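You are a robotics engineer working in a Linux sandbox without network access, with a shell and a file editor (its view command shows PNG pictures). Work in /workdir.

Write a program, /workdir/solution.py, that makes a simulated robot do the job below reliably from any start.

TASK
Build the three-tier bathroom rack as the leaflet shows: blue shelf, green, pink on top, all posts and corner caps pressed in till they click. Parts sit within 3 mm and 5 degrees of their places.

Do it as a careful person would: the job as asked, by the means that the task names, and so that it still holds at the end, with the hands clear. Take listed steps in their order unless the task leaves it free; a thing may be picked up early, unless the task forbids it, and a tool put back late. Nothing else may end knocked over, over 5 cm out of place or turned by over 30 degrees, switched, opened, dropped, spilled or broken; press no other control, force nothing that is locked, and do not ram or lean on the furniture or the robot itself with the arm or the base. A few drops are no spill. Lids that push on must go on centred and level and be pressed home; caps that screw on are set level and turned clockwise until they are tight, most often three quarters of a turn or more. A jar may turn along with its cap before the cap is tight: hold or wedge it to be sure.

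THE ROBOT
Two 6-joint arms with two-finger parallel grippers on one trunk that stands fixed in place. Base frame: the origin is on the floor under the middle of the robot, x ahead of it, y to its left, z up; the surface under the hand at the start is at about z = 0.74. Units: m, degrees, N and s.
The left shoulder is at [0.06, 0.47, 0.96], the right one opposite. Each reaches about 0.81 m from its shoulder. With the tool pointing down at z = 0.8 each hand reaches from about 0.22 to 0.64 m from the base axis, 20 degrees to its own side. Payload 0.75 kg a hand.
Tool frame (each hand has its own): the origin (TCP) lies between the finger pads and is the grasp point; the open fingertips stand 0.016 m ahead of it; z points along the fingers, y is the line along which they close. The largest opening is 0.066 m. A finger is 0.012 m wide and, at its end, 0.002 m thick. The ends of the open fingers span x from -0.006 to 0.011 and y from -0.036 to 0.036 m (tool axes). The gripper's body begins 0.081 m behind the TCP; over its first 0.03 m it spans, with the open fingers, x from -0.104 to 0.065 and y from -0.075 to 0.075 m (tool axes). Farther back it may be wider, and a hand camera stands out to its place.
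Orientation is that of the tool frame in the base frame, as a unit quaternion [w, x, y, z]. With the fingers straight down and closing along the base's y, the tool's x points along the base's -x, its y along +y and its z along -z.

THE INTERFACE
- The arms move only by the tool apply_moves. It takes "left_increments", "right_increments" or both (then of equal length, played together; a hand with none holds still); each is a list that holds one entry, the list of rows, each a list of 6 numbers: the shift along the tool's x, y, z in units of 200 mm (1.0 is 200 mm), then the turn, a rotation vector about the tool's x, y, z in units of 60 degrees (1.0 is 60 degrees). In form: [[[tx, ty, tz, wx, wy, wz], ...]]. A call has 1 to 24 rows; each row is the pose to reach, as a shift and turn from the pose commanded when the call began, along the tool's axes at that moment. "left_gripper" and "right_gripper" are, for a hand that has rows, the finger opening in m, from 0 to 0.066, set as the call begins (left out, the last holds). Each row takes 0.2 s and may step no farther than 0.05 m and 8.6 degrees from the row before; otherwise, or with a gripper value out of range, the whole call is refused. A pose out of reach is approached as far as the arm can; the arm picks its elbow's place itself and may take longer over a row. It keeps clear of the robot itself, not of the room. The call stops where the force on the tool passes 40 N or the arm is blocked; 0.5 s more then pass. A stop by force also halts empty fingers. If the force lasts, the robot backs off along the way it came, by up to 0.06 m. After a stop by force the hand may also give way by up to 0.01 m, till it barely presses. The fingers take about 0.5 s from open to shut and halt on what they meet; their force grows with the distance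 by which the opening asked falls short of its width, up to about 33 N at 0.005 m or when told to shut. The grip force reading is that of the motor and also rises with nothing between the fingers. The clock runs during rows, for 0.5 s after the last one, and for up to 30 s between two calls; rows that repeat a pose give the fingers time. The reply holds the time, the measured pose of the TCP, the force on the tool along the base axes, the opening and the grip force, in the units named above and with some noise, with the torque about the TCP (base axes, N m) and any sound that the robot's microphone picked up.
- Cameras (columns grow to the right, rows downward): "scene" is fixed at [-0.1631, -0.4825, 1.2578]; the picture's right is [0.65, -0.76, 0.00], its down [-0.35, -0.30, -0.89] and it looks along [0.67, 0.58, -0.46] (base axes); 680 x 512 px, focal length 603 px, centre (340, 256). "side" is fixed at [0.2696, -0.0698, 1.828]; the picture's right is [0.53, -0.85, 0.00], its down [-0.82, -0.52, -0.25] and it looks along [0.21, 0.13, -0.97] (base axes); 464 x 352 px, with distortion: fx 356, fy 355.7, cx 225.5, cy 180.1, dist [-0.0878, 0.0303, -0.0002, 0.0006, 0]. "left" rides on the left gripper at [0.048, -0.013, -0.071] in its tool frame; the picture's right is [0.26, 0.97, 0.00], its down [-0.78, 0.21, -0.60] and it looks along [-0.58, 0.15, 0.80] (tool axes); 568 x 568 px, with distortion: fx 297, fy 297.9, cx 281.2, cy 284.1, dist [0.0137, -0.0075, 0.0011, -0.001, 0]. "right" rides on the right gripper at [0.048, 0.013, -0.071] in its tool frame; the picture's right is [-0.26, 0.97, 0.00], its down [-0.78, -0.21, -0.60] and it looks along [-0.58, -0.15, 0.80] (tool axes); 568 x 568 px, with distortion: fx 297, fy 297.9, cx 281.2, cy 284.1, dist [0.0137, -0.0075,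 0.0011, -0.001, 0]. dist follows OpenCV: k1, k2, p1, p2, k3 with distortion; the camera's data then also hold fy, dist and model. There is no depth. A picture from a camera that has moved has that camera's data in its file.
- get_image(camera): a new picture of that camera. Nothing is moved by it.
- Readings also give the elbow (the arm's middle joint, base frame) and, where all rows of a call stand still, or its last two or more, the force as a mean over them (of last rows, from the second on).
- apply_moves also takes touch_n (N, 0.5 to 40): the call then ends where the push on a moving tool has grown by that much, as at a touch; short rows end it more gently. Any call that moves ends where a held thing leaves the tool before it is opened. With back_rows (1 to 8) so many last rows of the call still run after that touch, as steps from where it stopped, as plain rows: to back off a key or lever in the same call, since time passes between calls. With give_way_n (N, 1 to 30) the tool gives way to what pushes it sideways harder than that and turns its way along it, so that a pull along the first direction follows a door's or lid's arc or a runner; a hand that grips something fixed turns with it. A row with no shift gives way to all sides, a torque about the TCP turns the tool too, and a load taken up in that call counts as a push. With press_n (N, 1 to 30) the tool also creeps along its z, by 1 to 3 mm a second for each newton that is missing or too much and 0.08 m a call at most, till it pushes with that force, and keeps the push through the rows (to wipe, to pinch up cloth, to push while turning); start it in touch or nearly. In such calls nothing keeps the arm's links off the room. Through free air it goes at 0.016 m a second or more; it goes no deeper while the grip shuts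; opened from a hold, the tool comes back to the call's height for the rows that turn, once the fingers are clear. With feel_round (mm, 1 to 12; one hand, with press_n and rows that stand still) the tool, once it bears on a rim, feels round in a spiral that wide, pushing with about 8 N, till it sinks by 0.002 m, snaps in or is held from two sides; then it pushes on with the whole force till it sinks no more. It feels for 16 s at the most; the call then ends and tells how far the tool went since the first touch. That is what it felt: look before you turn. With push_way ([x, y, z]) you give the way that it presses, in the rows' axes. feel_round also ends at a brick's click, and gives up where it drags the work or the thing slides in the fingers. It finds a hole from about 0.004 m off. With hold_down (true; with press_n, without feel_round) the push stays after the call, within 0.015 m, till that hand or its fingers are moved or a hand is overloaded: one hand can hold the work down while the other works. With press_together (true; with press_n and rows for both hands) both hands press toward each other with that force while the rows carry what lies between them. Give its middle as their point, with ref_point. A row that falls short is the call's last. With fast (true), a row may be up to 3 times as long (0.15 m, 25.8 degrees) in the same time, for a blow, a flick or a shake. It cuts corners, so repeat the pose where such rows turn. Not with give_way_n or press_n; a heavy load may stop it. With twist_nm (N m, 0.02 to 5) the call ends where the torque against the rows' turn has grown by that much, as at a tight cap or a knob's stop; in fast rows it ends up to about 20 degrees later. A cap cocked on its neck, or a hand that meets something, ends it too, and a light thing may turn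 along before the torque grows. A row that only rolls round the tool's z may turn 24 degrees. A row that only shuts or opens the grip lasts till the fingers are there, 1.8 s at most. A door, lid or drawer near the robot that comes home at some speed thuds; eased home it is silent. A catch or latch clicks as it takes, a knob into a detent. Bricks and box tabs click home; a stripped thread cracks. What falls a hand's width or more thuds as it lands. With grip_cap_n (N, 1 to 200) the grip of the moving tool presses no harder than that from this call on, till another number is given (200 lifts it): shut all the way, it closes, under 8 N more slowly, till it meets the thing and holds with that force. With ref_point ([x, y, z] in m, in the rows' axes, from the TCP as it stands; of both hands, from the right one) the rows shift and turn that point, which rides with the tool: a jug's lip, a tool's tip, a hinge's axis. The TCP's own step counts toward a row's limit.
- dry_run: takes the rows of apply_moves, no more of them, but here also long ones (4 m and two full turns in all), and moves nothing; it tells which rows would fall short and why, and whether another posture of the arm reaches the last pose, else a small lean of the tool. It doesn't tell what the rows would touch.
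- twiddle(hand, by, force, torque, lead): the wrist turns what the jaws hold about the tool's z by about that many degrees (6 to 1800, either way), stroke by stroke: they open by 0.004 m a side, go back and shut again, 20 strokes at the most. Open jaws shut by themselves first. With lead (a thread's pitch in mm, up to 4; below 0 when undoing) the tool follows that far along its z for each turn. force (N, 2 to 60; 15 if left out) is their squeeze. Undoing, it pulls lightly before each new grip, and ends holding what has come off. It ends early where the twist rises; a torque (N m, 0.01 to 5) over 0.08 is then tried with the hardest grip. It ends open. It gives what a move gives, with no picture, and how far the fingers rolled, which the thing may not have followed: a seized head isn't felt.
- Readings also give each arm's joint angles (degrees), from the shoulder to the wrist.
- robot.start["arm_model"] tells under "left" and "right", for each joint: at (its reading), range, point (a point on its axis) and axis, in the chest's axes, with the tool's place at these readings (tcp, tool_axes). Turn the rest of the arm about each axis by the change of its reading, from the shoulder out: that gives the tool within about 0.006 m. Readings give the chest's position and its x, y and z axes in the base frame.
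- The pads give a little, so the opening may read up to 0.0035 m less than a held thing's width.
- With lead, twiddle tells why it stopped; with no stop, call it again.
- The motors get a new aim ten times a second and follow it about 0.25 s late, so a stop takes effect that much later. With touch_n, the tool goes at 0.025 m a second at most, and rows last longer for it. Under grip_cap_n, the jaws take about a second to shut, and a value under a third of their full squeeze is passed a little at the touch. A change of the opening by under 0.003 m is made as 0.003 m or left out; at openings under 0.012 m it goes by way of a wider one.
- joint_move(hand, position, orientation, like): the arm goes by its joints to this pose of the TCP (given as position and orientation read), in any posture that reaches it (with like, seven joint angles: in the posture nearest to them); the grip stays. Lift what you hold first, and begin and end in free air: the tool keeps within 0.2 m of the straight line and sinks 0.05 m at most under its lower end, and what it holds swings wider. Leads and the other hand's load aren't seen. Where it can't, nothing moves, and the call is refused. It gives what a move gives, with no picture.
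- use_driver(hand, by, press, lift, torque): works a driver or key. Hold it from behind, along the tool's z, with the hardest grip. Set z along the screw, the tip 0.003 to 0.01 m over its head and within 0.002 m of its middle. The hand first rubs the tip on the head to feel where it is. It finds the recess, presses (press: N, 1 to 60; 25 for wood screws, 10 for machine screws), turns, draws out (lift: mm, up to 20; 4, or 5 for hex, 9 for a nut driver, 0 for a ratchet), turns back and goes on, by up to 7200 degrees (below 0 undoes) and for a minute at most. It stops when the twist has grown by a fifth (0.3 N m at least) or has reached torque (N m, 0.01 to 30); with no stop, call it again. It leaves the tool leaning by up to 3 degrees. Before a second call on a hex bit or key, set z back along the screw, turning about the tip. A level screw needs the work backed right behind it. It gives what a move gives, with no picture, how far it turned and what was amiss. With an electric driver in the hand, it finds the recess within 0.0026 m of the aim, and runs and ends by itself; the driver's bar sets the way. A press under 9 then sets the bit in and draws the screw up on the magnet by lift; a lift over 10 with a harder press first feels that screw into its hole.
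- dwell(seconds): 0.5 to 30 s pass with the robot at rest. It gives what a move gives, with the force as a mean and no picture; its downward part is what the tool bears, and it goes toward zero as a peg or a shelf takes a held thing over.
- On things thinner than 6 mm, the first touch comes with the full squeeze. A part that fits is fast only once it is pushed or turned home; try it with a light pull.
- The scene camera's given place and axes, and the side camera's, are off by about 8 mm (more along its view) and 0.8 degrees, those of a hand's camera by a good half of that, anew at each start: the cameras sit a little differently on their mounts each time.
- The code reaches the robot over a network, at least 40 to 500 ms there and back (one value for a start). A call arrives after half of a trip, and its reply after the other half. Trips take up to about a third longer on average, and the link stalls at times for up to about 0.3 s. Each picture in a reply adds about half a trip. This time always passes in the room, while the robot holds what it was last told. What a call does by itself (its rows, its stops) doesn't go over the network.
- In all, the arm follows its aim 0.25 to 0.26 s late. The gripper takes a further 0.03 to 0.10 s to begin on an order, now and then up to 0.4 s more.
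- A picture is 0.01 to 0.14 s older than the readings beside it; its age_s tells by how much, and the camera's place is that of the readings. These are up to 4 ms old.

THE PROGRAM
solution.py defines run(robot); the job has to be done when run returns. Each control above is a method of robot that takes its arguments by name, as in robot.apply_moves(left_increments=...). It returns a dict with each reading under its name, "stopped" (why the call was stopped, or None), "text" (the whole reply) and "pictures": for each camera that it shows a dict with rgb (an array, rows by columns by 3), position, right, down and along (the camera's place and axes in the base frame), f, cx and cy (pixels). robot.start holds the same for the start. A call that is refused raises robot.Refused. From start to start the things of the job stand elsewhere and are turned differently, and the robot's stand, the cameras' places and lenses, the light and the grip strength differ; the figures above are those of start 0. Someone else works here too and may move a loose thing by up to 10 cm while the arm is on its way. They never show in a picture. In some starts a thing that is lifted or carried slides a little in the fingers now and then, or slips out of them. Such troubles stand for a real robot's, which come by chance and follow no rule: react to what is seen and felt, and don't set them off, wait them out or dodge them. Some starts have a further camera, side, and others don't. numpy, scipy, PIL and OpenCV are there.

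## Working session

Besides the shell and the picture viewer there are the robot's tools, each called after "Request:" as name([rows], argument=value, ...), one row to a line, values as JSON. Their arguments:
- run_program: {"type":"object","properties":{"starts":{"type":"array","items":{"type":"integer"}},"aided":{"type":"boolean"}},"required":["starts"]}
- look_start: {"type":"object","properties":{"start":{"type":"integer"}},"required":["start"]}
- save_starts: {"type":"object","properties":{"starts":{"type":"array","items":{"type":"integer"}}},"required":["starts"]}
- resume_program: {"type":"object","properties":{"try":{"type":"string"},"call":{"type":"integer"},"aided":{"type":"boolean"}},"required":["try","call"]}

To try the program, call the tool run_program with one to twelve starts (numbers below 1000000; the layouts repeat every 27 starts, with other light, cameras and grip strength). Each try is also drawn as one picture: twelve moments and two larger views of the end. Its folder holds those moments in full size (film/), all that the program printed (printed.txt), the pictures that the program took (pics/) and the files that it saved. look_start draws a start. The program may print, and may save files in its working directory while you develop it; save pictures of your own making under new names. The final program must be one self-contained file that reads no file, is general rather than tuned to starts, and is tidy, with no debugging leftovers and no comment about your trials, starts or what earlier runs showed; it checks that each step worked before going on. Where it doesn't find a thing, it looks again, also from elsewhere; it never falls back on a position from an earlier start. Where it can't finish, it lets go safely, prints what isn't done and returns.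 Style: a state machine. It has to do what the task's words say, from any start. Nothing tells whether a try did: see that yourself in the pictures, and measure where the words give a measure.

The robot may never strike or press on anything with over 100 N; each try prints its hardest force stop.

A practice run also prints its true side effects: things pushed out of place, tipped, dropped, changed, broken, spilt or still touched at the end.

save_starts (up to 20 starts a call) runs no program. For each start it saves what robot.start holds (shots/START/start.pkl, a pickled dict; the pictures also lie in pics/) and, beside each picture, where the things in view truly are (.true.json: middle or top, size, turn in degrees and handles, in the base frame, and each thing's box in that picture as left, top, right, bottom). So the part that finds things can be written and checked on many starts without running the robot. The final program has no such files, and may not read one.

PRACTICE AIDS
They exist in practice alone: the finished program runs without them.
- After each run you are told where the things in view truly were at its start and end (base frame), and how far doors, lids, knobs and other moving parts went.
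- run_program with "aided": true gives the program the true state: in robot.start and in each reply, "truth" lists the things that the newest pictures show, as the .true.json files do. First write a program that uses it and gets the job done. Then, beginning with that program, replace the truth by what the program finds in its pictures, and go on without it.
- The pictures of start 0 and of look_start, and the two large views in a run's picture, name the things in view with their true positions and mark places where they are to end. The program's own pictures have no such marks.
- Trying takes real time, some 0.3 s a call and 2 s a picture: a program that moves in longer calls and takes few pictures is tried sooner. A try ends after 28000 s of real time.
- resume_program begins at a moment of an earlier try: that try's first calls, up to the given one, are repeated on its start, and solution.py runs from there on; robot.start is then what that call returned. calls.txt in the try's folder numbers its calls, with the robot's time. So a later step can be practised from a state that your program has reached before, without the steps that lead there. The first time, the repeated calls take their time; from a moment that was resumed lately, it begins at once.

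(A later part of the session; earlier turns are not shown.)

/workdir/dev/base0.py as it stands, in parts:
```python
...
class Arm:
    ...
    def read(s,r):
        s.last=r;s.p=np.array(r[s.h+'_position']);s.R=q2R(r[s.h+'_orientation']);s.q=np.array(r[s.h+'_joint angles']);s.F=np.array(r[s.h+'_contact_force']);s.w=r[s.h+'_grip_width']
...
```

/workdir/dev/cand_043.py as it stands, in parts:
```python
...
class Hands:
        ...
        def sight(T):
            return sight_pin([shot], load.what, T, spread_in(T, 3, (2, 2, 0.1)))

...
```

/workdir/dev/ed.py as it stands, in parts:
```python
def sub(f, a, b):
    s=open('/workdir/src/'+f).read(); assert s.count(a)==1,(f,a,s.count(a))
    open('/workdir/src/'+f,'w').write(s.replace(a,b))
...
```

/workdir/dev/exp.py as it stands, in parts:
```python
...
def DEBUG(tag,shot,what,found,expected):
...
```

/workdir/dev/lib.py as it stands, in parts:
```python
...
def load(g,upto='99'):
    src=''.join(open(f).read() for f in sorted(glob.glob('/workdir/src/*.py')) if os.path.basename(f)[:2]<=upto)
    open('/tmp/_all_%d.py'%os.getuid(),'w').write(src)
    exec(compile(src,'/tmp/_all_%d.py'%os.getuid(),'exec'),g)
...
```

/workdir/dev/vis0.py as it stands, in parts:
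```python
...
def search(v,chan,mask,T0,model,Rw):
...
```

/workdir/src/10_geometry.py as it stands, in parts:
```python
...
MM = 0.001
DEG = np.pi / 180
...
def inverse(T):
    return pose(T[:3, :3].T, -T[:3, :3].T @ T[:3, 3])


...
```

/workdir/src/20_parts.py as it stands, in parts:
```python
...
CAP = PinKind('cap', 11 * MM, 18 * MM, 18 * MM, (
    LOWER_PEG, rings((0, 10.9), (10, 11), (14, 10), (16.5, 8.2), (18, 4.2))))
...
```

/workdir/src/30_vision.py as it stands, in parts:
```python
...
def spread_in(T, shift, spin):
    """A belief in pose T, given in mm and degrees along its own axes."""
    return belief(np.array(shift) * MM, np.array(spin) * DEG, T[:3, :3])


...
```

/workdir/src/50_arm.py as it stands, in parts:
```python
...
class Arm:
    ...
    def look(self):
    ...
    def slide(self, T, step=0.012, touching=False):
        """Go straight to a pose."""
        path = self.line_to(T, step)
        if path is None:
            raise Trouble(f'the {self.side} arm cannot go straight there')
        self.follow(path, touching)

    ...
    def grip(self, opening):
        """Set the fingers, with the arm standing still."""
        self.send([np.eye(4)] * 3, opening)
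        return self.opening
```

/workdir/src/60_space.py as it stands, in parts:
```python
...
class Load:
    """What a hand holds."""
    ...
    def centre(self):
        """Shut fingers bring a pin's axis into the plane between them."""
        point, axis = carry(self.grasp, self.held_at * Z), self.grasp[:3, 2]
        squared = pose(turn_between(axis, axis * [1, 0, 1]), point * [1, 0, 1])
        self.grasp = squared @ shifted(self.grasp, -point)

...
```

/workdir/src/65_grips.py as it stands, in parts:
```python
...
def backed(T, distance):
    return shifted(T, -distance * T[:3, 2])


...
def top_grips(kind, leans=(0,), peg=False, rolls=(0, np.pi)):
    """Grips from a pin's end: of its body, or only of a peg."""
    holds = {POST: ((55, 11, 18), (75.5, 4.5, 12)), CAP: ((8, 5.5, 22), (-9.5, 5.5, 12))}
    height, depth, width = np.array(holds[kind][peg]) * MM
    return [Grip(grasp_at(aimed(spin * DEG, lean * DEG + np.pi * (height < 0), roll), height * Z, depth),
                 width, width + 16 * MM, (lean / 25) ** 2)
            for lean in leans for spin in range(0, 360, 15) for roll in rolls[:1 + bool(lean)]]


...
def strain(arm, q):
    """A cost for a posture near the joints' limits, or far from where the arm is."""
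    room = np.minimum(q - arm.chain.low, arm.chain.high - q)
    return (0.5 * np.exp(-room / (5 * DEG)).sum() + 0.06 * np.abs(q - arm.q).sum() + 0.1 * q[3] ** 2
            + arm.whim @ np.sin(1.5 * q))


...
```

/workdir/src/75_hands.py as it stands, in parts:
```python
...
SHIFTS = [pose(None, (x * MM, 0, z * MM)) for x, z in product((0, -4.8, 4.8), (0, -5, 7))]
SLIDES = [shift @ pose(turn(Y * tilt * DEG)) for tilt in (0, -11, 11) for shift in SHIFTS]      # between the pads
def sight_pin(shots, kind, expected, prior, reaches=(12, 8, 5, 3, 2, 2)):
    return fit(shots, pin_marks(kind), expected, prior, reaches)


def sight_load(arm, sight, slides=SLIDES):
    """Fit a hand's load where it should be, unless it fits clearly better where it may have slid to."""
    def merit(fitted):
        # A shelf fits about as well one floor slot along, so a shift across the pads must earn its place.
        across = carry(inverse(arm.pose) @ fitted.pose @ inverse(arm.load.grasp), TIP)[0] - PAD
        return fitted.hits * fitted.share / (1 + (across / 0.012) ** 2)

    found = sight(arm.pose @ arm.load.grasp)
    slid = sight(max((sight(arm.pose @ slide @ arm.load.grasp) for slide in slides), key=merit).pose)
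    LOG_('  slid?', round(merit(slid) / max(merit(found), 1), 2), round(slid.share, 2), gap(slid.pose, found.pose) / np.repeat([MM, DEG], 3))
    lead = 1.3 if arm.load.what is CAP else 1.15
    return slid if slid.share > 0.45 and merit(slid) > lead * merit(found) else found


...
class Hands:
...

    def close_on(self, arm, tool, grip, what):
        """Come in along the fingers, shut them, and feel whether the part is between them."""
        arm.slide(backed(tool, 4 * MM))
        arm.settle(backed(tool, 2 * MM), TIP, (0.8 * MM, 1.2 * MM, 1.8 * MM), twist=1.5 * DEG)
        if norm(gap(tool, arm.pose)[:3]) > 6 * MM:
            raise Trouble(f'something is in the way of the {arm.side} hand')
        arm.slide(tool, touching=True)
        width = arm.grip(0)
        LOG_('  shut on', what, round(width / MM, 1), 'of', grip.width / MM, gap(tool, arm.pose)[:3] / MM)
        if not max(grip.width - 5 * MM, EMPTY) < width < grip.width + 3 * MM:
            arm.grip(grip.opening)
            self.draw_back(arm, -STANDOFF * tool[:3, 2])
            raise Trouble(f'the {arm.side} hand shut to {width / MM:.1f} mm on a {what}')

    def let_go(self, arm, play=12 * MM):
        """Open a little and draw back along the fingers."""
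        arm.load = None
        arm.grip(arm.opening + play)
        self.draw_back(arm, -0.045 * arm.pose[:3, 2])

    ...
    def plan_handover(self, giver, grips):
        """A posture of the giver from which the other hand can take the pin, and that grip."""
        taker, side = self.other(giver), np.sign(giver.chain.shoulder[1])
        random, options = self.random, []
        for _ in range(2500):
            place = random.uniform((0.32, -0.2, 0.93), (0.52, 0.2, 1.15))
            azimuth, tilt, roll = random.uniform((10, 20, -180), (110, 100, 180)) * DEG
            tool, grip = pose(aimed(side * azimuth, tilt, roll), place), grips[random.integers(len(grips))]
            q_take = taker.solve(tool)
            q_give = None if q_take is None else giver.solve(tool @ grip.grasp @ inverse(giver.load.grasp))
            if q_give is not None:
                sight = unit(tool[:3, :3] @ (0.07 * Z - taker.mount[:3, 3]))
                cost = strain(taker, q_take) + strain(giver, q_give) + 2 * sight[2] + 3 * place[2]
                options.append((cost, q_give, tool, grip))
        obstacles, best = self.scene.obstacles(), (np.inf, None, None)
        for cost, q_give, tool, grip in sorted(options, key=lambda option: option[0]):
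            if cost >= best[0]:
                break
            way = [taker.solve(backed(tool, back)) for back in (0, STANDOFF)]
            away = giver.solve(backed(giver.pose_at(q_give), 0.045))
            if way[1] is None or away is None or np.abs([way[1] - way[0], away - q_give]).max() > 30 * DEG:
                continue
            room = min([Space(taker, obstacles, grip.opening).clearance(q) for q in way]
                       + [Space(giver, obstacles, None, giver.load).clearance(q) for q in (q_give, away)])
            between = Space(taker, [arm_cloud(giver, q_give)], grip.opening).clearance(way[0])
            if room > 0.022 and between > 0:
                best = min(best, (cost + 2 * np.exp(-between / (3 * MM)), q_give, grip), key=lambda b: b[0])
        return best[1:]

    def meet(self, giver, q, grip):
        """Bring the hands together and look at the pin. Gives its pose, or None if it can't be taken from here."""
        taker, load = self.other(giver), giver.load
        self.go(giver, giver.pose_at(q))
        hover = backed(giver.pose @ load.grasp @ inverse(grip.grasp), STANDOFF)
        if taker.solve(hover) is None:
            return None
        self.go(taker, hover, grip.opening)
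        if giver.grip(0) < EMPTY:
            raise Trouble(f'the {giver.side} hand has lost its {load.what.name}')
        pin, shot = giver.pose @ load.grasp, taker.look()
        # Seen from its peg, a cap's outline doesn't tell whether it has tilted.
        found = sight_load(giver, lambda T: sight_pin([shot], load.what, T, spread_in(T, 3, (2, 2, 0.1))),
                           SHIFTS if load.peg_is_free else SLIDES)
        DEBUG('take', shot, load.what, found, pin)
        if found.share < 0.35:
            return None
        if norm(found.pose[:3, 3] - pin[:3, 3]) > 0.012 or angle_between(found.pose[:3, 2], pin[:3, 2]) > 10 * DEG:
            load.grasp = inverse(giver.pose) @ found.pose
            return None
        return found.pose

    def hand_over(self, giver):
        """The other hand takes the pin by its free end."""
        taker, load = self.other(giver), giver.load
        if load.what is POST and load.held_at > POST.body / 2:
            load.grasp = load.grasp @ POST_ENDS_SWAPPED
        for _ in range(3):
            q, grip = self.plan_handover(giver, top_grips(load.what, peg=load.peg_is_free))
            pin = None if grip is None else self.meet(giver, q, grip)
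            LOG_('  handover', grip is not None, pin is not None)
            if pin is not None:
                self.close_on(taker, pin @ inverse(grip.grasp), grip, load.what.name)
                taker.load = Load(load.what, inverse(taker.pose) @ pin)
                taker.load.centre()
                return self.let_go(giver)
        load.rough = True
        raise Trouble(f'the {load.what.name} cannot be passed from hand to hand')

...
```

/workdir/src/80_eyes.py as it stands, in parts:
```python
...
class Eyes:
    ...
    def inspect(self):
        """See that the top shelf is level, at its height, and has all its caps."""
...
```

```bash
cd /workdir/dev; ls ../runs/040_start259 | head -20 | tr '\n' ' '; cat exp.py | sed -n 1,140p; cat t_take3.py; sed -n 1,400p ../src/30_vision.py | grep -n "^def \|^class "
```

```text
calls.txt ck_108.pkl ck_110.pkl ck_152.pkl ck_169.pkl ck_191.pkl ck_217.pkl ck_225.pkl ck_238.pkl ck_252.pkl ck_263.pkl ck_274.pkl ck_292.pkl ck_305.pkl ck_316.pkl ck_325.pkl ck_336.pkl ck_353.pkl ck_363.pkl ck_374.pkl from lib import *
import lib,traceback,resource
FH=[None];SPY=[None];CNT=[0]
def LOG_(*a):
    if FH[0] is None:FH[0]=open('log.txt','a')
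    print(*a,file=FH[0],flush=True)
def loud(*a):
    LOG_('!!',*a);print(f'[{SPY[0].n} {SPY[0].t:.0f}s]',*a)
class Spy:
    """logs every call"""
    def __init__(s,robot): s.r=robot;s.start=robot.start;s.Refused=robot.Refused;s.n=0;s.t=0;s.truth=robot.start.get('truth');s.calls=open('moves.txt','a');SPY[0]=s
    def __getattr__(s,k):
        f=getattr(s.r,k)
        def g(**a):
            r=f(**a);s.n+=1
            if r.get('truth'):s.truth=r['truth']
            s.t=r.get('time_s',s.t)
            if k!='get_image' and 'time_s' in r:
                h='right' if 'right_increments' in a or a.get('hand')=='right' else 'left'
                extra=[l for l in r['text'].split('\n') if not l.startswith(('right_','left_','chest','time_s','left joints','right joints','truth','stops so far'))]
                line=('   #',s.n,h[0],'t',r['time_s'],'rows',len(a.get(h+'_increments',[[]])[0]),'p',np.array(r[h+'_position'])*1000,'F',r[h+'_contact_force'],'w',r[h+'_grip_width'],r[h+'_grip_force'],{x:y for x,y in a.items() if 'incr' not in x} or '',extra or '')
                print(*line,file=s.calls,flush=True)
                if extra:LOG_(*line)
            return r
        return g
def pr(T): return f'{T[:3,3]*1000} z{T[:3,2].round(3)} yaw {heading(T[:3,0])/DEG:.2f}'
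def pack(s): return dict(rgb=np.float16(s.rgb),eye=s.eye,tool=s.tool,focal=s.focal,centre=s.centre,dist=s.dist,free=np.packbits(s.free),side=s.arm.side,opening=s.opening,q=s.q)
def DEBUG(tag,shot,what,found,expected):
    CNT[0]+=1;g=gap(found.pose,expected)/np.repeat([MM,DEG],3);R=shot.tool[:3,:3]
    LOG_(f'  [{CNT[0]} #{SPY[0].n}] {tag} {shot.arm.side[0]} {getattr(what,"name",what)} share {found.share:.2f} hits {found.hits:.0f} moved(tool) {R.T@g[:3]} {R.T@g[3:]} in tool {(inverse(shot.tool)@found.pose)[:3,3]/MM}')
    def uv(T):
        if isinstance(what,str):return shot.pixels(carry(T,SHELF_EDGES[0]))
        return shot.pixels(carry(T,silhouette(shot,inverse(shot.eye)@T,what.pieces,3)[0]))
    im=canvas(shot,2);dots(im,uv(expected),2,(0,0,255),2);dots(im,uv(found.pose),2,(0,255,255),3);outline_free(im,shot,2)
    cv2.putText(im,f'{CNT[0]} {tag}',(10,40),0,1.2,(255,255,255),2);cv2.imwrite(f'd{CNT[0]:03d}_{tag}.jpg',im,[1,80])
    pickle.dump(dict(pack(shot),tag=tag,what=getattr(what,'name',what),found=found.pose,expected=expected),open(f'd{CNT[0]:03d}.pkl','wb'))
def SHOTS_(shots):
    pickle.dump([pack(s) for s in shots],open(f'shots_{SPY[0].n}.pkl','wb'));LOG_('  shots',SPY[0].n,len(shots))
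class _P(pickle.Pickler):
    def persistent_id(s,o):
        if isinstance(o,(Spy,Fake)):return 'robot'
        if o is POST:return 'POST'
        if o is CAP:return 'CAP'
        if isinstance(o,Shot):return 'shot'
def STATE(job,state):
    s=SPY[0];sc=job.scene
    LOG_(f'== {state.__name__} #{s.n} t {s.t:.0f} tiers {sc.tiers} seated {len(sc.seated)} clicked {len(sc.clicked)} loose {len(sc.pins)}')
    if state.__name__!='calibrate':_P(open(f'ck_{s.n}.pkl','wb')).dump((job,state.__name__))
def restore(robot,f):
    class U(pickle.Unpickler):
        def persistent_load(s,k):return {'robot':robot,'POST':POST,'CAP':CAP,'shot':None}[k]
    job,name=U(open(f,'rb')).load();job.eyes.first_shots=[];job.__dict__.setdefault('presses',Counter());return job,name
def hooks():
    lib.LOG_,lib.DEBUG,lib.SHOTS_,lib.STATE,lib.print=LOG_,DEBUG,SHOTS_,STATE,loud
def dev_run(robot,run=None,call=None,state=None):
    hooks();robot=Spy(robot);t=time.process_time()
    if run is None: job=Job(robot);name='calibrate'
    else:
        job,name=restore(robot,glob.glob(f'/workdir/runs/{run}/ck_{call}.pkl')[0]);robot.n=call
        job.left.read(robot.start);job.right.read(robot.start)
    try:job.run(getattr(job,state or name))
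    except Exception:
        LOG_(traceback.format_exc());print(traceback.format_exc()[-900:])
    loud('end: setbacks',job.setbacks,'detours',job.detours,'cpu',round(time.process_time()-t),'MB',resource.getrusage(0).ru_maxrss//1024)
def dev_resume(robot,*options,patch=None):
    """options: (run,call[,state]); takes the checkpoint whose arms stand as the robot's do"""
    def off(o):
        job,_=restore(None,f'/workdir/runs/{o[0]}/ck_{o[1]}.pkl')
        return sum(np.abs(a.q-a.chain.angles(robot.start[a.side+'_joint angles'])).sum() for a in(job.left,job.right))
    o=min(options,key=off);print('resuming',o,round(off(o),3))
    if patch:patch(o)
    dev_run(robot,*o)
def inject_drops(robot,p_post=0.15,p_cap=0.2,seed=0):
    """development only: let go of a carried pin now and then"""
    rng=np.random.default_rng([seed,int(abs(robot.start['left_position'][0])*1e5)]);swing,play=Arm.swing,Arm.play
    def swing2(s,*g,**k):
        s._drop=s.load is not None and s.load.what not in COLOURS and rng.random()<(p_post if s.load.what is POST else p_cap) and s.calibrated and not lib.NO_DROP[0]
        try:swing(s,*g,**k)
        finally:s._drop=False
    def play2(s,c,opening=None):
        if not getattr(s,'_drop',False):return play(s,c,opening)
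        k=int(rng.uniform(0.1,1)*len(c));k=min(max(k,1),len(c)-1);play(s,c[:k]);s._drop=False
        loud('DROP',s.side,s.load.what.name,(s.pose@s.load.grasp)[:3,3].round(3))
        play(s,c[k:k+2],s.opening+0.012);s.grip(0);s.command=s.q.copy();raise Trouble('injected drop')
    Arm.swing,Arm.play=swing2,play2
    lib.NO_DROP=[False];survey=Eyes.survey
    def survey2(s):
        lib.NO_DROP[0]=True
        try:survey(s)
        finally:lib.NO_DROP[0]=False
        LOG_('  known',[(p.kind.name,p.middle.round(3).tolist()) for p in s.scene.pins if not p.upright],'missing',s.missing(POST),s.missing(CAP))
    Eyes.survey=survey2
from exp import *
lib.LOG_=lambda *a:None
# a by-peg view with the belief put off by some millimetres
files=[f for f in sorted(glob.glob('../runs/0[34]*/d*_take.jpg'))];rng=np.random.default_rng(0);out=[]
for f in files:
    if '038_start228/d01[89]' in f:continue
    s,d=load_debug(f.replace('_take.jpg','.pkl'));E=d['expected']
    if d['what']!='cap' or angle_between(E[:3,2],s.eye[:3,3]-E[:3,3])<2:continue
    if '038_' in f and f[-12:-9] in('018','019','020'):continue
    sight=lambda T:sight_pin([s],CAP,T,spread_in(T,3,(2,2,0.1)));true=sight(E).pose;row=[]
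    for off in(0,4,7,10,12):
        class A:pass
        g=HEAD_GRIPS[rng.integers(len(HEAD_GRIPS))].grasp;A.pose=true@inverse(g)@pose(None,-off*MM*Z);A.load=Load(CAP,g)
        r=sight_load(A,sight,SHIFTS);row.append((round(r.share,2),round(norm(gap(r.pose,true)[:3])/MM,1),round(angle_between(r.pose[:3,2],true[:3,2])/DEG)))
    print(f[8:-9],[tuple(map(float,r)) for r in row])
7:def ramp(x, low, high):
11:def chroma(rgb):
16:def white_balance(rgb):
27:def sample(image, uv):
32:class Shot:
131:class Marks:
140:class Fit:
152:def belief(shift, spin, axes=np.eye(3)):
160:def spread_in(T, shift, spin):
165:def fit(shots, measure, start, prior, reaches, expected=None):
193:def profiles(image, uv, normals, steps):
200:def best_peaks(slopes, merit, steps, reach):
210:def shelf_marks(colour):
246:def silhouette(shot, T, pieces, spacing=2.0):
270:def pin_marks(kind):
295:def hull_marks(points, blob):
311:def blobs(mask, gap_=0, least=20):
320:def blob_middle(shot, blob, height):
326:def refine_shelf(shot, colour, start, prior):
332:def good_shelf(found):
336:def find_shelf(shot, colour, height):
```

```bash
cd /workdir/runs; sed -n 125,195p ../src/30_vision.py; sed -n 270,293p ../src/30_vision.py; python - <<'E'
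import glob,re,numpy as np
np.set_printoptions(precision=1,suppress=True,linewidth=200)
rows={'cap':[],'post':[]}
for f in sorted(glob.glob('0[234]*/log.txt')):
    L=open(f).read().split('\n');last=None
    for l in L:
        m=re.search(r'\] (\w+) (\w) (\w+) share ([\d.]+) hits (\d+) moved\(tool\) \[(.*?)\] \[(.*?)\] in tool \[(.*?)\]',l)
        if not m: continue
        tag,side,what=m[1],m[2],m[3]
        if tag=='gauge' and last and last[0]=='take' and last[1]=='l' and side=='l':
            rows[what].append((f[:12],np.array(m[6].split(),float),np.array(m[7].split(),float),np.array(m[8].split(),float),last[2]))
        last=(tag,side,np.array(m[6].split(),float))
for k,v in rows.items():
    A=np.array([np.r_[r[1],r[2],r[3],r[4]] for r in v]);print(k,len(A))
    print(' cols: moved xyz, turned xyz, in tool xyz, take moved xyz')
    for p in (0,5,50,95,100):print(p,np.percentile(A,p,axis=0))
    if k=='cap':
        for r in sorted(v,key=lambda r:r[3][2])[:6]+sorted(v,key=lambda r:r[3][2])[-4:]:print(*r)
E
```

```text
        hue = {'blue': (a < -0.25) & (b > 0.14), 'green': (a < -0.2) & (b < -0.13),
               'pink': (a > 0.2) & (b > -0.17)}[colour]
        return hue & (soft.max(2) > 28)


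@dataclass
class Marks:
    """Points of a model, each with the picture edge that it should lie on."""
    points: np.ndarray
    targets: np.ndarray
    normals: np.ndarray
    weights: np.ndarray


@dataclass
class Fit:
    pose: np.ndarray
    information: np.ndarray
    hits: float
    count: int

    @property
    def share(self):
        """The part of the model's visible edges that the pictures bear out."""
        return self.hits / max(self.count, 1)


def belief(shift, spin, axes=np.eye(3)):
    """Information matrix from standard deviations along and about some axes."""
    H = np.zeros((6, 6))
    for k, spread in ((0, shift), (3, spin)):
        H[k:k + 3, k:k + 3] = axes @ np.diag(1 / (np.ones(3) * spread) ** 2) @ axes.T
    return H


def spread_in(T, shift, spin):
    """A belief in pose T, given in mm and degrees along its own axes."""
    return belief(np.array(shift) * MM, np.array(spin) * DEG, T[:3, :3])


def fit(shots, measure, start, prior, reaches, expected=None):
    """Move a model till it lies on the pictures' edges.

    measure(shot, model pose in the camera, reach) gives the marks; prior says
    how firmly the model is held to the expected pose.
    """
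    T, expected = start, start if expected is None else expected
    for reach in reaches:
        found = [(shot, measure(shot, inverse(shot.eye) @ T, reach)) for shot in shots]
        found = [(shot, marks) for shot, marks in found if marks is not None]
        if not found:
            return Fit(T, prior, 0, 0)
        for _ in range(3):
            H, pull, hits = np.zeros((6, 6)), prior @ gap(expected, T), 0
            for shot, marks in found:
                P = carry(inverse(shot.eye) @ T, marks.points)
                error = ((marks.targets - shot.project(P)) * marks.normals).sum(1)
                across = marks.normals * shot.focal / P[:, 2:]
                slope = np.c_[across, -(across * P[:, :2]).sum(1) / P[:, 2]] @ shot.eye[:3, :3].T
                rows = np.c_[slope, np.cross(marks.points @ T[:3, :3].T, slope)]
                weights = marks.weights / (1 + (4 * error / reach) ** 2)
                H += (rows * weights[:, None]).T @ rows
                pull += rows.T @ (weights * error)
                hits += marks.weights[np.abs(error) < 0.4 * reach].sum()
            T = nudged(T, np.linalg.solve(H + prior, pull))
    return Fit(T, H, hits, sum(len(marks.points) for _, marks in found))


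def profiles(image, uv, normals, steps):
    """The image's values across each edge, averaged a little along it."""
    line = uv[:, None] + normals[:, None] * steps[None, :, None]
def pin_marks(kind):
    """Measures the outline of a post or cap."""

    def measure(shot, T, reach):
        if T[2, 3] < 0.02:
            return None
        points, normals = silhouette(shot, T, kind.pieces)
        P = carry(T, points)
        uv = shot.project(P)
        seen = (P[:, 2] > 0.02) & shot.lookup(shot.free, uv)
        if seen.sum() < 10:
            return None
        points, normals, uv = points[seen], normals[seen], uv[seen]
        steps = np.arange(-reach - 3, reach + 3.01, 0.5)
        values = profiles(shot.rgb, uv, normals, steps)
        grey = profiles(shot.greyness, uv, normals, steps)
        slopes = np.linalg.norm(values[:, 6:-4] - values[:, 4:-6], axis=2)
        inner, outer = grey[:, 10:], grey[:, :-10]
        merit = np.sqrt(slopes) * inner * (1 - 0.6 * outer)
        offset, strength = best_peaks(slopes, merit, steps[5:-5], reach)
        return Marks(points, uv + normals * offset[:, None], normals, ramp(strength, 0.8, 2.6))

    return measure

cap 108
 cols: moved xyz, turned xyz, in tool xyz, take moved xyz
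0 [-1.5 -0.5 -4.2 -0.1 -6.6 -0.   0.7 -0.5 13.9 -3.9 -3.5 -3. ]
5 [-0.9 -0.4 -2.9 -0.  -2.2 -0.   1.6 -0.4 14.8 -2.1 -1.6 -1.6]
50 [ 0.7  0.1 -1.2  0.2  0.1  0.   3.5  0.1 17.  -0.3  0.2  0.4]
95 [ 2.2  0.5  0.9  0.4  2.4  0.   5.7  0.5 19.4  2.4  1.7  2.4]
100 [ 3.2  0.8  3.5  0.6  4.5  0.1  7.1  0.6 21.5  3.6  3.6  2.9]
040_start266 [ 0.2 -0.  -1.8] [0.4 0.5 0. ] [ 7.1 -0.  13.9] [0.2 0.8 0.6]
032_start103 [ 0.8 -0.  -2.6] [0.5 0.2 0. ] [ 6. -0. 14.] [-1.1 -0.   2.3]
041_start269 [ 1.6 -0.4 -4.2] [ 0.5 -6.6  0.1] [ 3.4 -0.4 14.3] [-0.6  0.8  0.4]
029_start28/ [ 1.1  0.5 -2.9] [0.6 1.9 0. ] [ 5.2  0.5 14.4] [ 0.1  1.8 -0.8]
032_start110 [ 0.2 -0.1 -1.7] [-0.1  2.2  0. ] [ 4.5 -0.1 14.8] [-0.4  0.3  0.8]
041_start269 [ 1.1 -0.1 -1.9] [0.  4.5 0. ] [ 5.2 -0.1 14.8] [-0.3 -0.2 -0.8]
028_start21/ [ 0.5 -0.   0.2] [-0.1  0.2  0. ] [ 1.9 -0.  19.7] [ 0.1 -1.7 -2.8]
040_start259 [ 1.3 -0.2 -0.8] [ 0.2 -0.6 -0. ] [ 1.1 -0.2 20.3] [-1.1  0.1  0.1]
040_start262 [0.1 0.3 3.5] [ 0.2  0.4 -0. ] [ 2.2  0.3 21.3] [ 0.1 -0.3  0.9]
029_start37/ [-0.3  0.   0.7] [ 0.2 -1.1 -0. ] [ 1.4  0.  21.5] [-1.3  1.7  2.2]
post 222
 cols: moved xyz, turned xyz, in tool xyz, take moved xyz
0 [-2.6 -2.  -2.3 -1.5 -1.9 -0.1 -1.4 -2.  56.5 -5.4 -3.3 -8.3]
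5 [-1.5 -1.2 -0.7 -1.  -0.6 -0.1  0.6 -1.1 58.3 -3.6 -1.6 -3.6]
50 [-0.1 -0.   1.   0.1 -0.   0.   3.   0.  60.5 -0.   0.  -1.2]
95 [ 3.8  1.1  2.8  1.2  3.2  0.   7.7  1.1 62.8  2.1  1.9  0.9]
100 [ 5.8  1.9  8.   2.2  4.3  0.1 10.5  1.9 68.2  4.2  3.   2.1]
```

```bash
cd /workdir/dev; cp -r ../src src_044; python - <<'E'
from ed import *
f='75_hands.py'
import inspect; print(inspect.getsource(sub))
E
cd ../runs; python - <<'E'
import glob,re,numpy as np
np.set_printoptions(precision=1,suppress=True,linewidth=200)
z=[]
for f in sorted(glob.glob('0[34]*/log.txt')):
    last=None
    for l in open(f):
        m=re.search(r'\] (\w+) (\w) (\w+) share ([\d.]+) hits (\d+) moved\(tool\) \[(.*?)\] \[(.*?)\] in tool \[(.*?)\]',l)
        if not m: continue
        if m[1]=='gauge' and last==('take','l') and m[2]=='l' and m[3]=='cap':
            z.append(np.array(m[8].split(),float)-np.array(m[6].split(),float))
        last=(m[1],m[2])
print(np.percentile(z,[0,5,50,95,100],axis=0))
E
grep -n "READY_GRIPS\|top_grips\|held_at" ../src/*.py
```

```text
def sub(f, a, b):
    s=open('/workdir/src/'+f).read(); assert s.count(a)==1,(f,a,s.count(a))
    open('/workdir/src/'+f,'w').write(s.replace(a,b))

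[[-0.1  0.  15.7]
 [ 1.5  0.  16.5]
 [ 2.9  0.  18.2]
 [ 5.   0.  19.5]
 [ 6.9  0.  22.5]]
../src/60_space.py:78:    def held_at(self):
../src/60_space.py:85:        return self.what is CAP and bool(self.held_at > 0)
../src/60_space.py:89:        point, axis = carry(self.grasp, self.held_at * Z), self.grasp[:3, 2]
../src/65_grips.py:25:def top_grips(kind, leans=(0,), peg=False, rolls=(0, np.pi)):
../src/65_grips.py:76:STAND_GRIPS = top_grips(POST, (0, 9, 18, 27, 36, 45))
../src/65_grips.py:77:BROOM_GRIPS = [top_grips(POST, (lean,), peg, (np.pi,))      # the later ones reach farther
../src/65_grips.py:79:READY_GRIPS = {kind: top_grips(kind) for kind in (POST, CAP)}       # those in which a pin can be fitted
../src/75_hands.py:134:        if not 0 < arm.load.held_at < kind.body:
../src/75_hands.py:259:        if load.what is POST and load.held_at > POST.body / 2:
../src/75_hands.py:262:            q, grip = self.plan_handover(giver, top_grips(load.what, peg=load.peg_is_free))
../src/85_plans.py:75:            if hands.pose_over(shifted(site, tier * TIER * Z), hole, READY_GRIPS[kind][0].grasp, fixtures) is None:
../src/85_plans.py:116:            return [(self.right, STAND_GRIPS, 0), (self.left, READY_GRIPS[POST], -0.5), (self.left, STAND_GRIPS, 1.5)]
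```

```bash
cd /workdir/dev; python - <<'E'
from ed import *
sub('65_grips.py','CAP: ((8, 5.5, 22), (-9.5, 5.5, 12))','CAP: ((9, 5.5, 22), (-9.5, 5.5, 12))')
f='75_hands.py'
sub(f,'''    def close_on(self, arm, tool, grip, what):
''','''    def close_on(self, arm, tool, grip, what, excess=3 * MM):
''')
sub(f,'(0.8 * MM, 1.2 * MM, 1.8 * MM), twist=1.5 * DEG)','(0.8 * MM, 1.2 * MM, 1.4 * MM), twist=1.5 * DEG)')
sub(f,'< width < grip.width + 3 * MM:','< width < grip.width + excess:')
sub(f,'''                cost = strain(taker, q_take) + strain(giver, q_give) + 2 * sight[2] + 3 * place[2]
''','''                risk = 3 * place[2] + 4 * abs(place[0] - 0.47)      # of losing the pin, should it fall
                cost = strain(taker, q_take) + strain(giver, q_give) + 2 * sight[2] + risk
''')
sub(f,'''        found = sight_load(giver, lambda T: sight_pin([shot], load.what, T, spread_in(T, 3, (2, 2, 0.1))),
                           SHIFTS if load.peg_is_free else SLIDES)
''','''        found = sight_load(giver, lambda T: sight_offered(shot, load.what, T), SHIFTS if load.peg_is_free else SLIDES)
''')
sub(f,'''def sight_load(arm, sight, slides=SLIDES):
''','''def sight_offered(shot, kind, expected):
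    """Fit a pin that the other hand holds out."""
    return sight_pin([shot], kind, expected, spread_in(expected, 3, (2, 2, 0.1)))


def sight_load(arm, sight, slides=SLIDES):
''')
sub(f,'''    def hand_over(self, giver):
''','''    def take(self, taker, kind, pin, grip):
        """Shut on an offered pin. Fingers that go too deep would shut on the giver's, and read too wide."""
        if kind is CAP:
            taker.slide(backed(pin @ inverse(grip.grasp), 0.012))
            shot = taker.look()
            closer = sight_offered(shot, kind, pin)
            DEBUG('closer', shot, kind, closer, pin)
            pin = closer.pose if closer.share > 0.45 else pin
        self.close_on(taker, pin @ inverse(grip.grasp), grip, kind.name, excess=0.0)
        taker.load = Load(kind, inverse(taker.pose) @ pin)
        taker.load.centre()

    def hand_over(self, giver):
''')
sub(f,'''                self.close_on(taker, pin @ inverse(grip.grasp), grip, load.what.name)
                taker.load = Load(load.what, inverse(taker.pose) @ pin)
                taker.load.centre()
                return self.let_go(giver)
''','''                self.take(taker, load.what, pin, grip)
                return self.let_go(giver)
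''')
E
cat dev_solution.py; cd ../runs; for r in 040_start266 041_start269 041_start256 040_start262 041_start254; do echo $r; grep -n "^== " $r/log.txt | grep "tiers 3" | head -3; done; grep -h "take l post" 04[01]*/log.txt | wc -l
```

```text
import sys;sys.path.insert(0,'/workdir/dev')
from exp import *
def run(robot): dev_run(robot)
040_start266
263:== decide #453 t 915 tiers 3 seated 8 clicked 8 loose 4
264:== fetch_pin #453 t 915 tiers 3 seated 8 clicked 8 loose 4
267:== decide #464 t 935 tiers 3 seated 8 clicked 8 loose 3
041_start269
279:== decide #489 t 1123 tiers 3 seated 8 clicked 8 loose 4
280:== fetch_pin #489 t 1123 tiers 3 seated 8 clicked 8 loose 4
283:== decide #498 t 1141 tiers 3 seated 8 clicked 8 loose 3
041_start256
292:== decide #486 t 908 tiers 3 seated 8 clicked 8 loose 4
293:== fetch_pin #486 t 908 tiers 3 seated 8 clicked 8 loose 4
296:== decide #496 t 925 tiers 3 seated 8 clicked 8 loose 3
040_start262
313:== decide #492 t 927 tiers 3 seated 8 clicked 8 loose 4
314:== fetch_pin #492 t 927 tiers 3 seated 8 clicked 8 loose 4
317:== decide #499 t 940 tiers 3 seated 8 clicked 8 loose 3
041_start254
269:== decide #467 t 1067 tiers 3 seated 8 clicked 8 loose 4
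270:== fetch_pin #467 t 1067 tiers 3 seated 8 clicked 8 loose 4
273:== decide #478 t 1089 tiers 3 seated 8 clicked 8 loose 3
70
```

```bash
cd /workdir; python dev/build.py /tmp/check.py 2>&1 | tail -3 || true; cd dev; python build.py /tmp/check.py; cp dev_solution.py ../solution.py
```

```text
unused local reach hull_marks
unused local reach measure
2610 lines
unused local reach hull_marks
unused local reach measure
2610 lines
```

Request:
run_program(starts=[428,501,505,511], aided=true)

```text
start 428: the program ran to its end; ended at 1268 s after 638 calls; force stops 0; side effects: none; picture: runs/049_start428/film.png
truly, at the start (base frame, m): blue shelf middle [0.56, 0.136, 0.761], turned 78.0 degrees; green shelf middle [0.365, 0.441, 0.757], turned -108.0 degrees; pink shelf middle [0.563, 0.418, 0.757], turned -92.0 degrees; rack post middle [0.452, -0.099, 0.795], turned 77.0 degrees; rack post middle [0.44, -0.149, 0.795], turned 77.0 degrees; rack post middle [0.429, -0.2, 0.795], turned 77.0 degrees; rack post middle [0.417, -0.251, 0.795], turned 77.0 degrees; rack post middle [0.396, -0.086, 0.795], turned 77.0 degrees; rack post middle [0.384, -0.136, 0.795], turned 77.0 degrees; rack post middle [0.372, -0.187, 0.795], turned 77.0 degrees; rack post middle [0.36, -0.238, 0.795], turned 77.0 degrees; corner cap middle [0.475, -0.349, 0.751], turned -152.0 degrees; corner cap middle [0.637, -0.091, 0.751], turned -108.0 degrees; corner cap middle [0.413, -0.318, 0.751], turned -67.0 degrees; corner cap middle [0.285, 0.026, 0.751], turned -38.0 degrees; post stand middle [0.378, -0.162, 0.751], turned -103.0 degrees
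truly, at the end (base frame, m): blue shelf middle [0.378, 0.227, 0.761], turned -1.0 degrees; green shelf middle [0.378, 0.227, 0.865], turned 179.0 degrees; pink shelf middle [0.378, 0.226, 0.965], turned 179.0 degrees; rack post middle [0.285, 0.287, 0.915], turned 90.0 degrees; rack post middle [0.473, 0.284, 0.915], turned 58.0 degrees; rack post middle [0.283, 0.169, 0.815], turned 62.0 degrees; rack post middle [0.473, 0.285, 0.815], turned 41.0 degrees; rack post middle [0.283, 0.169, 0.915], turned -152.0 degrees; rack post middle [0.471, 0.166, 0.915], turned -49.0 degrees; rack post middle [0.471, 0.167, 0.815], turned -91.0 degrees; rack post middle [0.285, 0.287, 0.815], turned 42.0 degrees; corner cap middle [0.285, 0.286, 0.984], turned -76.0 degrees; corner cap middle [0.471, 0.166, 0.984], turned -122.0 degrees; corner cap middle [0.283, 0.168, 0.984], turned 56.0 degrees; corner cap middle [0.473, 0.284, 0.984], turned -90.0 degrees; post stand middle [0.373, -0.166, 0.751], turned -105.0 degrees
[638 1268s] The rack is built.
[638 1268s] end: setbacks 0 detours 0 cpu 58 MB 404

start 501: the program ran to its end; ended at 1156 s after 508 calls; force stops 0; side effects: none; picture: runs/049_start501/film.png
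truly, at the start (base frame, m): blue shelf middle [0.392, 0.066, 0.761], turned -129.0 degrees; green shelf middle [0.353, 0.39, 0.757], turned -77.0 degrees; pink shelf middle [0.575, 0.424, 0.757], turned 87.0 degrees; rack post middle [0.501, -0.216, 0.795], turned 77.0 degrees; rack post middle [0.489, -0.266, 0.795], turned 77.0 degrees; rack post middle [0.477, -0.317, 0.795], turned 77.0 degrees; rack post middle [0.465, -0.368, 0.795], turned 77.0 degrees; rack post middle [0.444, -0.203, 0.795], turned 77.0 degrees; rack post middle [0.432, -0.253, 0.795], turned 77.0 degrees; rack post middle [0.421, -0.304, 0.795], turned 77.0 degrees; rack post middle [0.409, -0.355, 0.795], turned 77.0 degrees; corner cap middle [0.572, 0.047, 0.751], turned 103.0 degrees; corner cap middle [0.564, -0.167, 0.751], turned -177.0 degrees; corner cap middle [0.35, -0.173, 0.751], turned 100.0 degrees; corner cap middle [0.273, -0.271, 0.751], turned 109.0 degrees; post stand middle [0.426, -0.279, 0.751], turned -103.0 degrees
truly, at the end (base frame, m): blue shelf middle [0.325, 0.174, 0.761], turned -179.0 degrees; green shelf middle [0.353, 0.39, 0.757], turned -77.0 degrees; pink shelf middle [0.575, 0.424, 0.757], turned 87.0 degrees; rack post middle [0.5, -0.217, 0.795], turned 76.0 degrees; rack post middle [0.488, -0.268, 0.795], turned 76.0 degrees; rack post middle [0.475, -0.318, 0.795], turned 76.0 degrees; rack post middle [0.418, 0.234, 0.815], turned 18.0 degrees; rack post middle [0.444, -0.203, 0.795], turned 76.0 degrees; rack post middle [0.431, -0.254, 0.795], turned 76.0 degrees; rack post middle [0.419, -0.304, 0.795], turned 76.0 degrees; rack post middle [0.276, -0.002, 0.749], turned 165.0 degrees; corner cap middle [0.238, -0.082, 0.751],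 turned 136.0 degrees; corner cap middle [0.564, -0.167, 0.751], turned -177.0 degrees; corner cap middle [0.35, -0.173, 0.751], turned 100.0 degrees; corner cap middle [0.273, -0.271, 0.751], turned 109.0 degrees; post stand middle [0.425, -0.279, 0.751], turned -104.0 degrees
[188 384s] seat_pin: a corner of the rack is out of reach
[232 487s] seat_pin: a corner of the rack is out of reach
[270 555s] seat_pin: a corner of the rack is out of reach
[313 661s] seat_pin: a corner of the rack is out of reach
[359 778s] seat_pin: a corner of the rack is out of reach
[396 841s] seat_pin: a corner of the rack is out of reach
[450 992s] seat_pin: a corner of the rack is out of reach
[499 1128s] seat_pin: a corner of the rack is out of reach
[508 1156s] Not finished: 1 of 3 shelves are in place, and 1 of 12 posts and caps are pressed in.
[508 1156s] end: setbacks 8 detours 1 cpu 84 MB 401

start 505: the program ran to its end; ended at 1380 s after 735 calls; force stops 0; side effects: none; picture: runs/049_start505/film.png
truly, at the start (base frame, m): blue shelf middle [0.616, 0.126, 0.761], turned -102.0 degrees; green shelf middle [0.403, 0.392, 0.757], turned -79.0 degrees; pink shelf middle [0.64, 0.371, 0.757], turned -17.0 degrees; rack post middle [0.576, -0.062, 0.795], turned 90.0 degrees; rack post middle [0.576, -0.114, 0.795], turned 90.0 degrees; rack post middle [0.576, -0.166, 0.795], turned 90.0 degrees; rack post middle [0.576, -0.218, 0.795], turned 90.0 degrees; rack post middle [0.518, -0.062, 0.795], turned 90.0 degrees; rack post middle [0.518, -0.114, 0.795], turned 90.0 degrees; rack post middle [0.518, -0.166, 0.795], turned 90.0 degrees; rack post middle [0.518, -0.218, 0.795], turned 90.0 degrees; corner cap middle [0.403, -0.04, 0.751],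 turned -130.0 degrees; corner cap middle [0.517, -0.274, 0.751], turned -69.0 degrees; corner cap middle [0.393, 0.127, 0.751], turned -59.0 degrees; corner cap middle [0.369, -0.184, 0.751], turned 100.0 degrees; post stand middle [0.518, -0.14, 0.751], turned -90.0 degrees
truly, at the end (base frame, m): blue shelf middle [0.442, 0.591, 0.761], turned -179.0 degrees; green shelf middle [0.442, 0.591, 0.865], turned -179.0 degrees; pink shelf middle [0.442, 0.591, 0.965], turned 1.0 degrees; rack post middle [0.537, 0.533, 0.915], turned -41.0 degrees; rack post middle [0.349, 0.53, 0.915], turned -162.0 degrees; rack post middle [0.347, 0.648, 0.915], turned -1.0 degrees; rack post middle [0.535, 0.651, 0.815], turned 137.0 degrees; rack post middle [0.535, 0.651, 0.915], turned -119.0 degrees; rack post middle [0.537, 0.533, 0.815], turned -150.0 degrees; rack post middle [0.349, 0.531, 0.815], turned -180.0 degrees; rack post middle [0.347, 0.649, 0.815], turned -179.0 degrees; corner cap middle [0.349, 0.53, 0.984], turned -2.0 degrees; corner cap middle [0.535, 0.651, 0.984], turned 126.0 degrees; corner cap middle [0.537, 0.533, 0.984], turned -160.0 degrees; corner cap middle [0.347, 0.648, 0.984], turned 28.0 degrees; grey dish middle [0.413, -0.61, 0.751], turned -90.0 degrees
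[641 1199s] pass_pin: the right hand shut to 20.1 mm on a cap
[735 1380s] The rack is built.
[735 1380s] end: setbacks 0 detours 0 cpu 65 MB 415

start 511: the program ran to its end; ended at 1585 s after 770 calls; force stops 0; side effects: none; picture: runs/049_start511/film.png
truly, at the start (base frame, m): blue shelf middle [0.54, 0.182, 0.761], turned 83.0 degrees; green shelf middle [0.337, 0.352, 0.757], turned -89.0 degrees; pink shelf middle [0.54, 0.478, 0.757], turned -76.0 degrees; rack post middle [0.483, -0.136, 0.795], turned 63.0 degrees; rack post middle [0.459, -0.182, 0.795], turned 63.0 degrees; rack post middle [0.435, -0.229, 0.795], turned 63.0 degrees; rack post middle [0.411, -0.275, 0.795], turned 63.0 degrees; rack post middle [0.432, -0.109, 0.795], turned 63.0 degrees; rack post middle [0.408, -0.156, 0.795], turned 63.0 degrees; rack post middle [0.384, -0.202, 0.795], turned 63.0 degrees; rack post middle [0.36, -0.248, 0.795], turned 63.0 degrees; corner cap middle [0.342, 0.088, 0.751], turned -99.0 degrees; corner cap middle [0.292, 0.067, 0.751], turned 172.0 degrees; corner cap middle [0.582, -0.034, 0.751], turned 124.0 degrees; corner cap middle [0.533, -0.361, 0.751], turned 173.0 degrees; post stand middle [0.396, -0.179, 0.751], turned -117.0 degrees
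truly, at the end (base frame, m): blue shelf middle [0.419, 0.267, 0.761], turned 161.0 degrees; green shelf middle [0.419, 0.267, 0.865], turned 161.0 degrees; pink shelf middle [0.419, 0.267, 0.965], turned 161.0 degrees; rack post middle [0.527, 0.292, 0.815], turned -23.0 degrees; rack post middle [0.489, 0.181, 0.915], turned -38.0 degrees; rack post middle [0.527, 0.292, 0.915], turned 38.0 degrees; rack post middle [0.31, 0.242, 0.815], turned 6.0 degrees; rack post middle [0.488, 0.181, 0.815], turned -22.0 degrees; rack post middle [0.311, 0.242, 0.915], turned -82.0 degrees; rack post middle [0.349, 0.353, 0.915], turned -53.0 degrees; rack post middle [0.349, 0.353, 0.815], turned 8.0 degrees; corner cap middle [0.349, 0.354, 0.984], turned -64.0 degrees; corner cap middle [0.527, 0.292, 0.984], turned -139.0 degrees; corner cap middle [0.489, 0.181, 0.984], turned 8.0 degrees; corner cap middle [0.311, 0.242, 0.984], turned 56.0 degrees; short divider middle [0.485, -0.645, 0.783], turned -90.0 degrees
[593 1226s] seat_pin: the rack is not where it was
[770 1585s] The rack is built.
[770 1585s] end: setbacks 0 detours 1 cpu 77 MB 398
```

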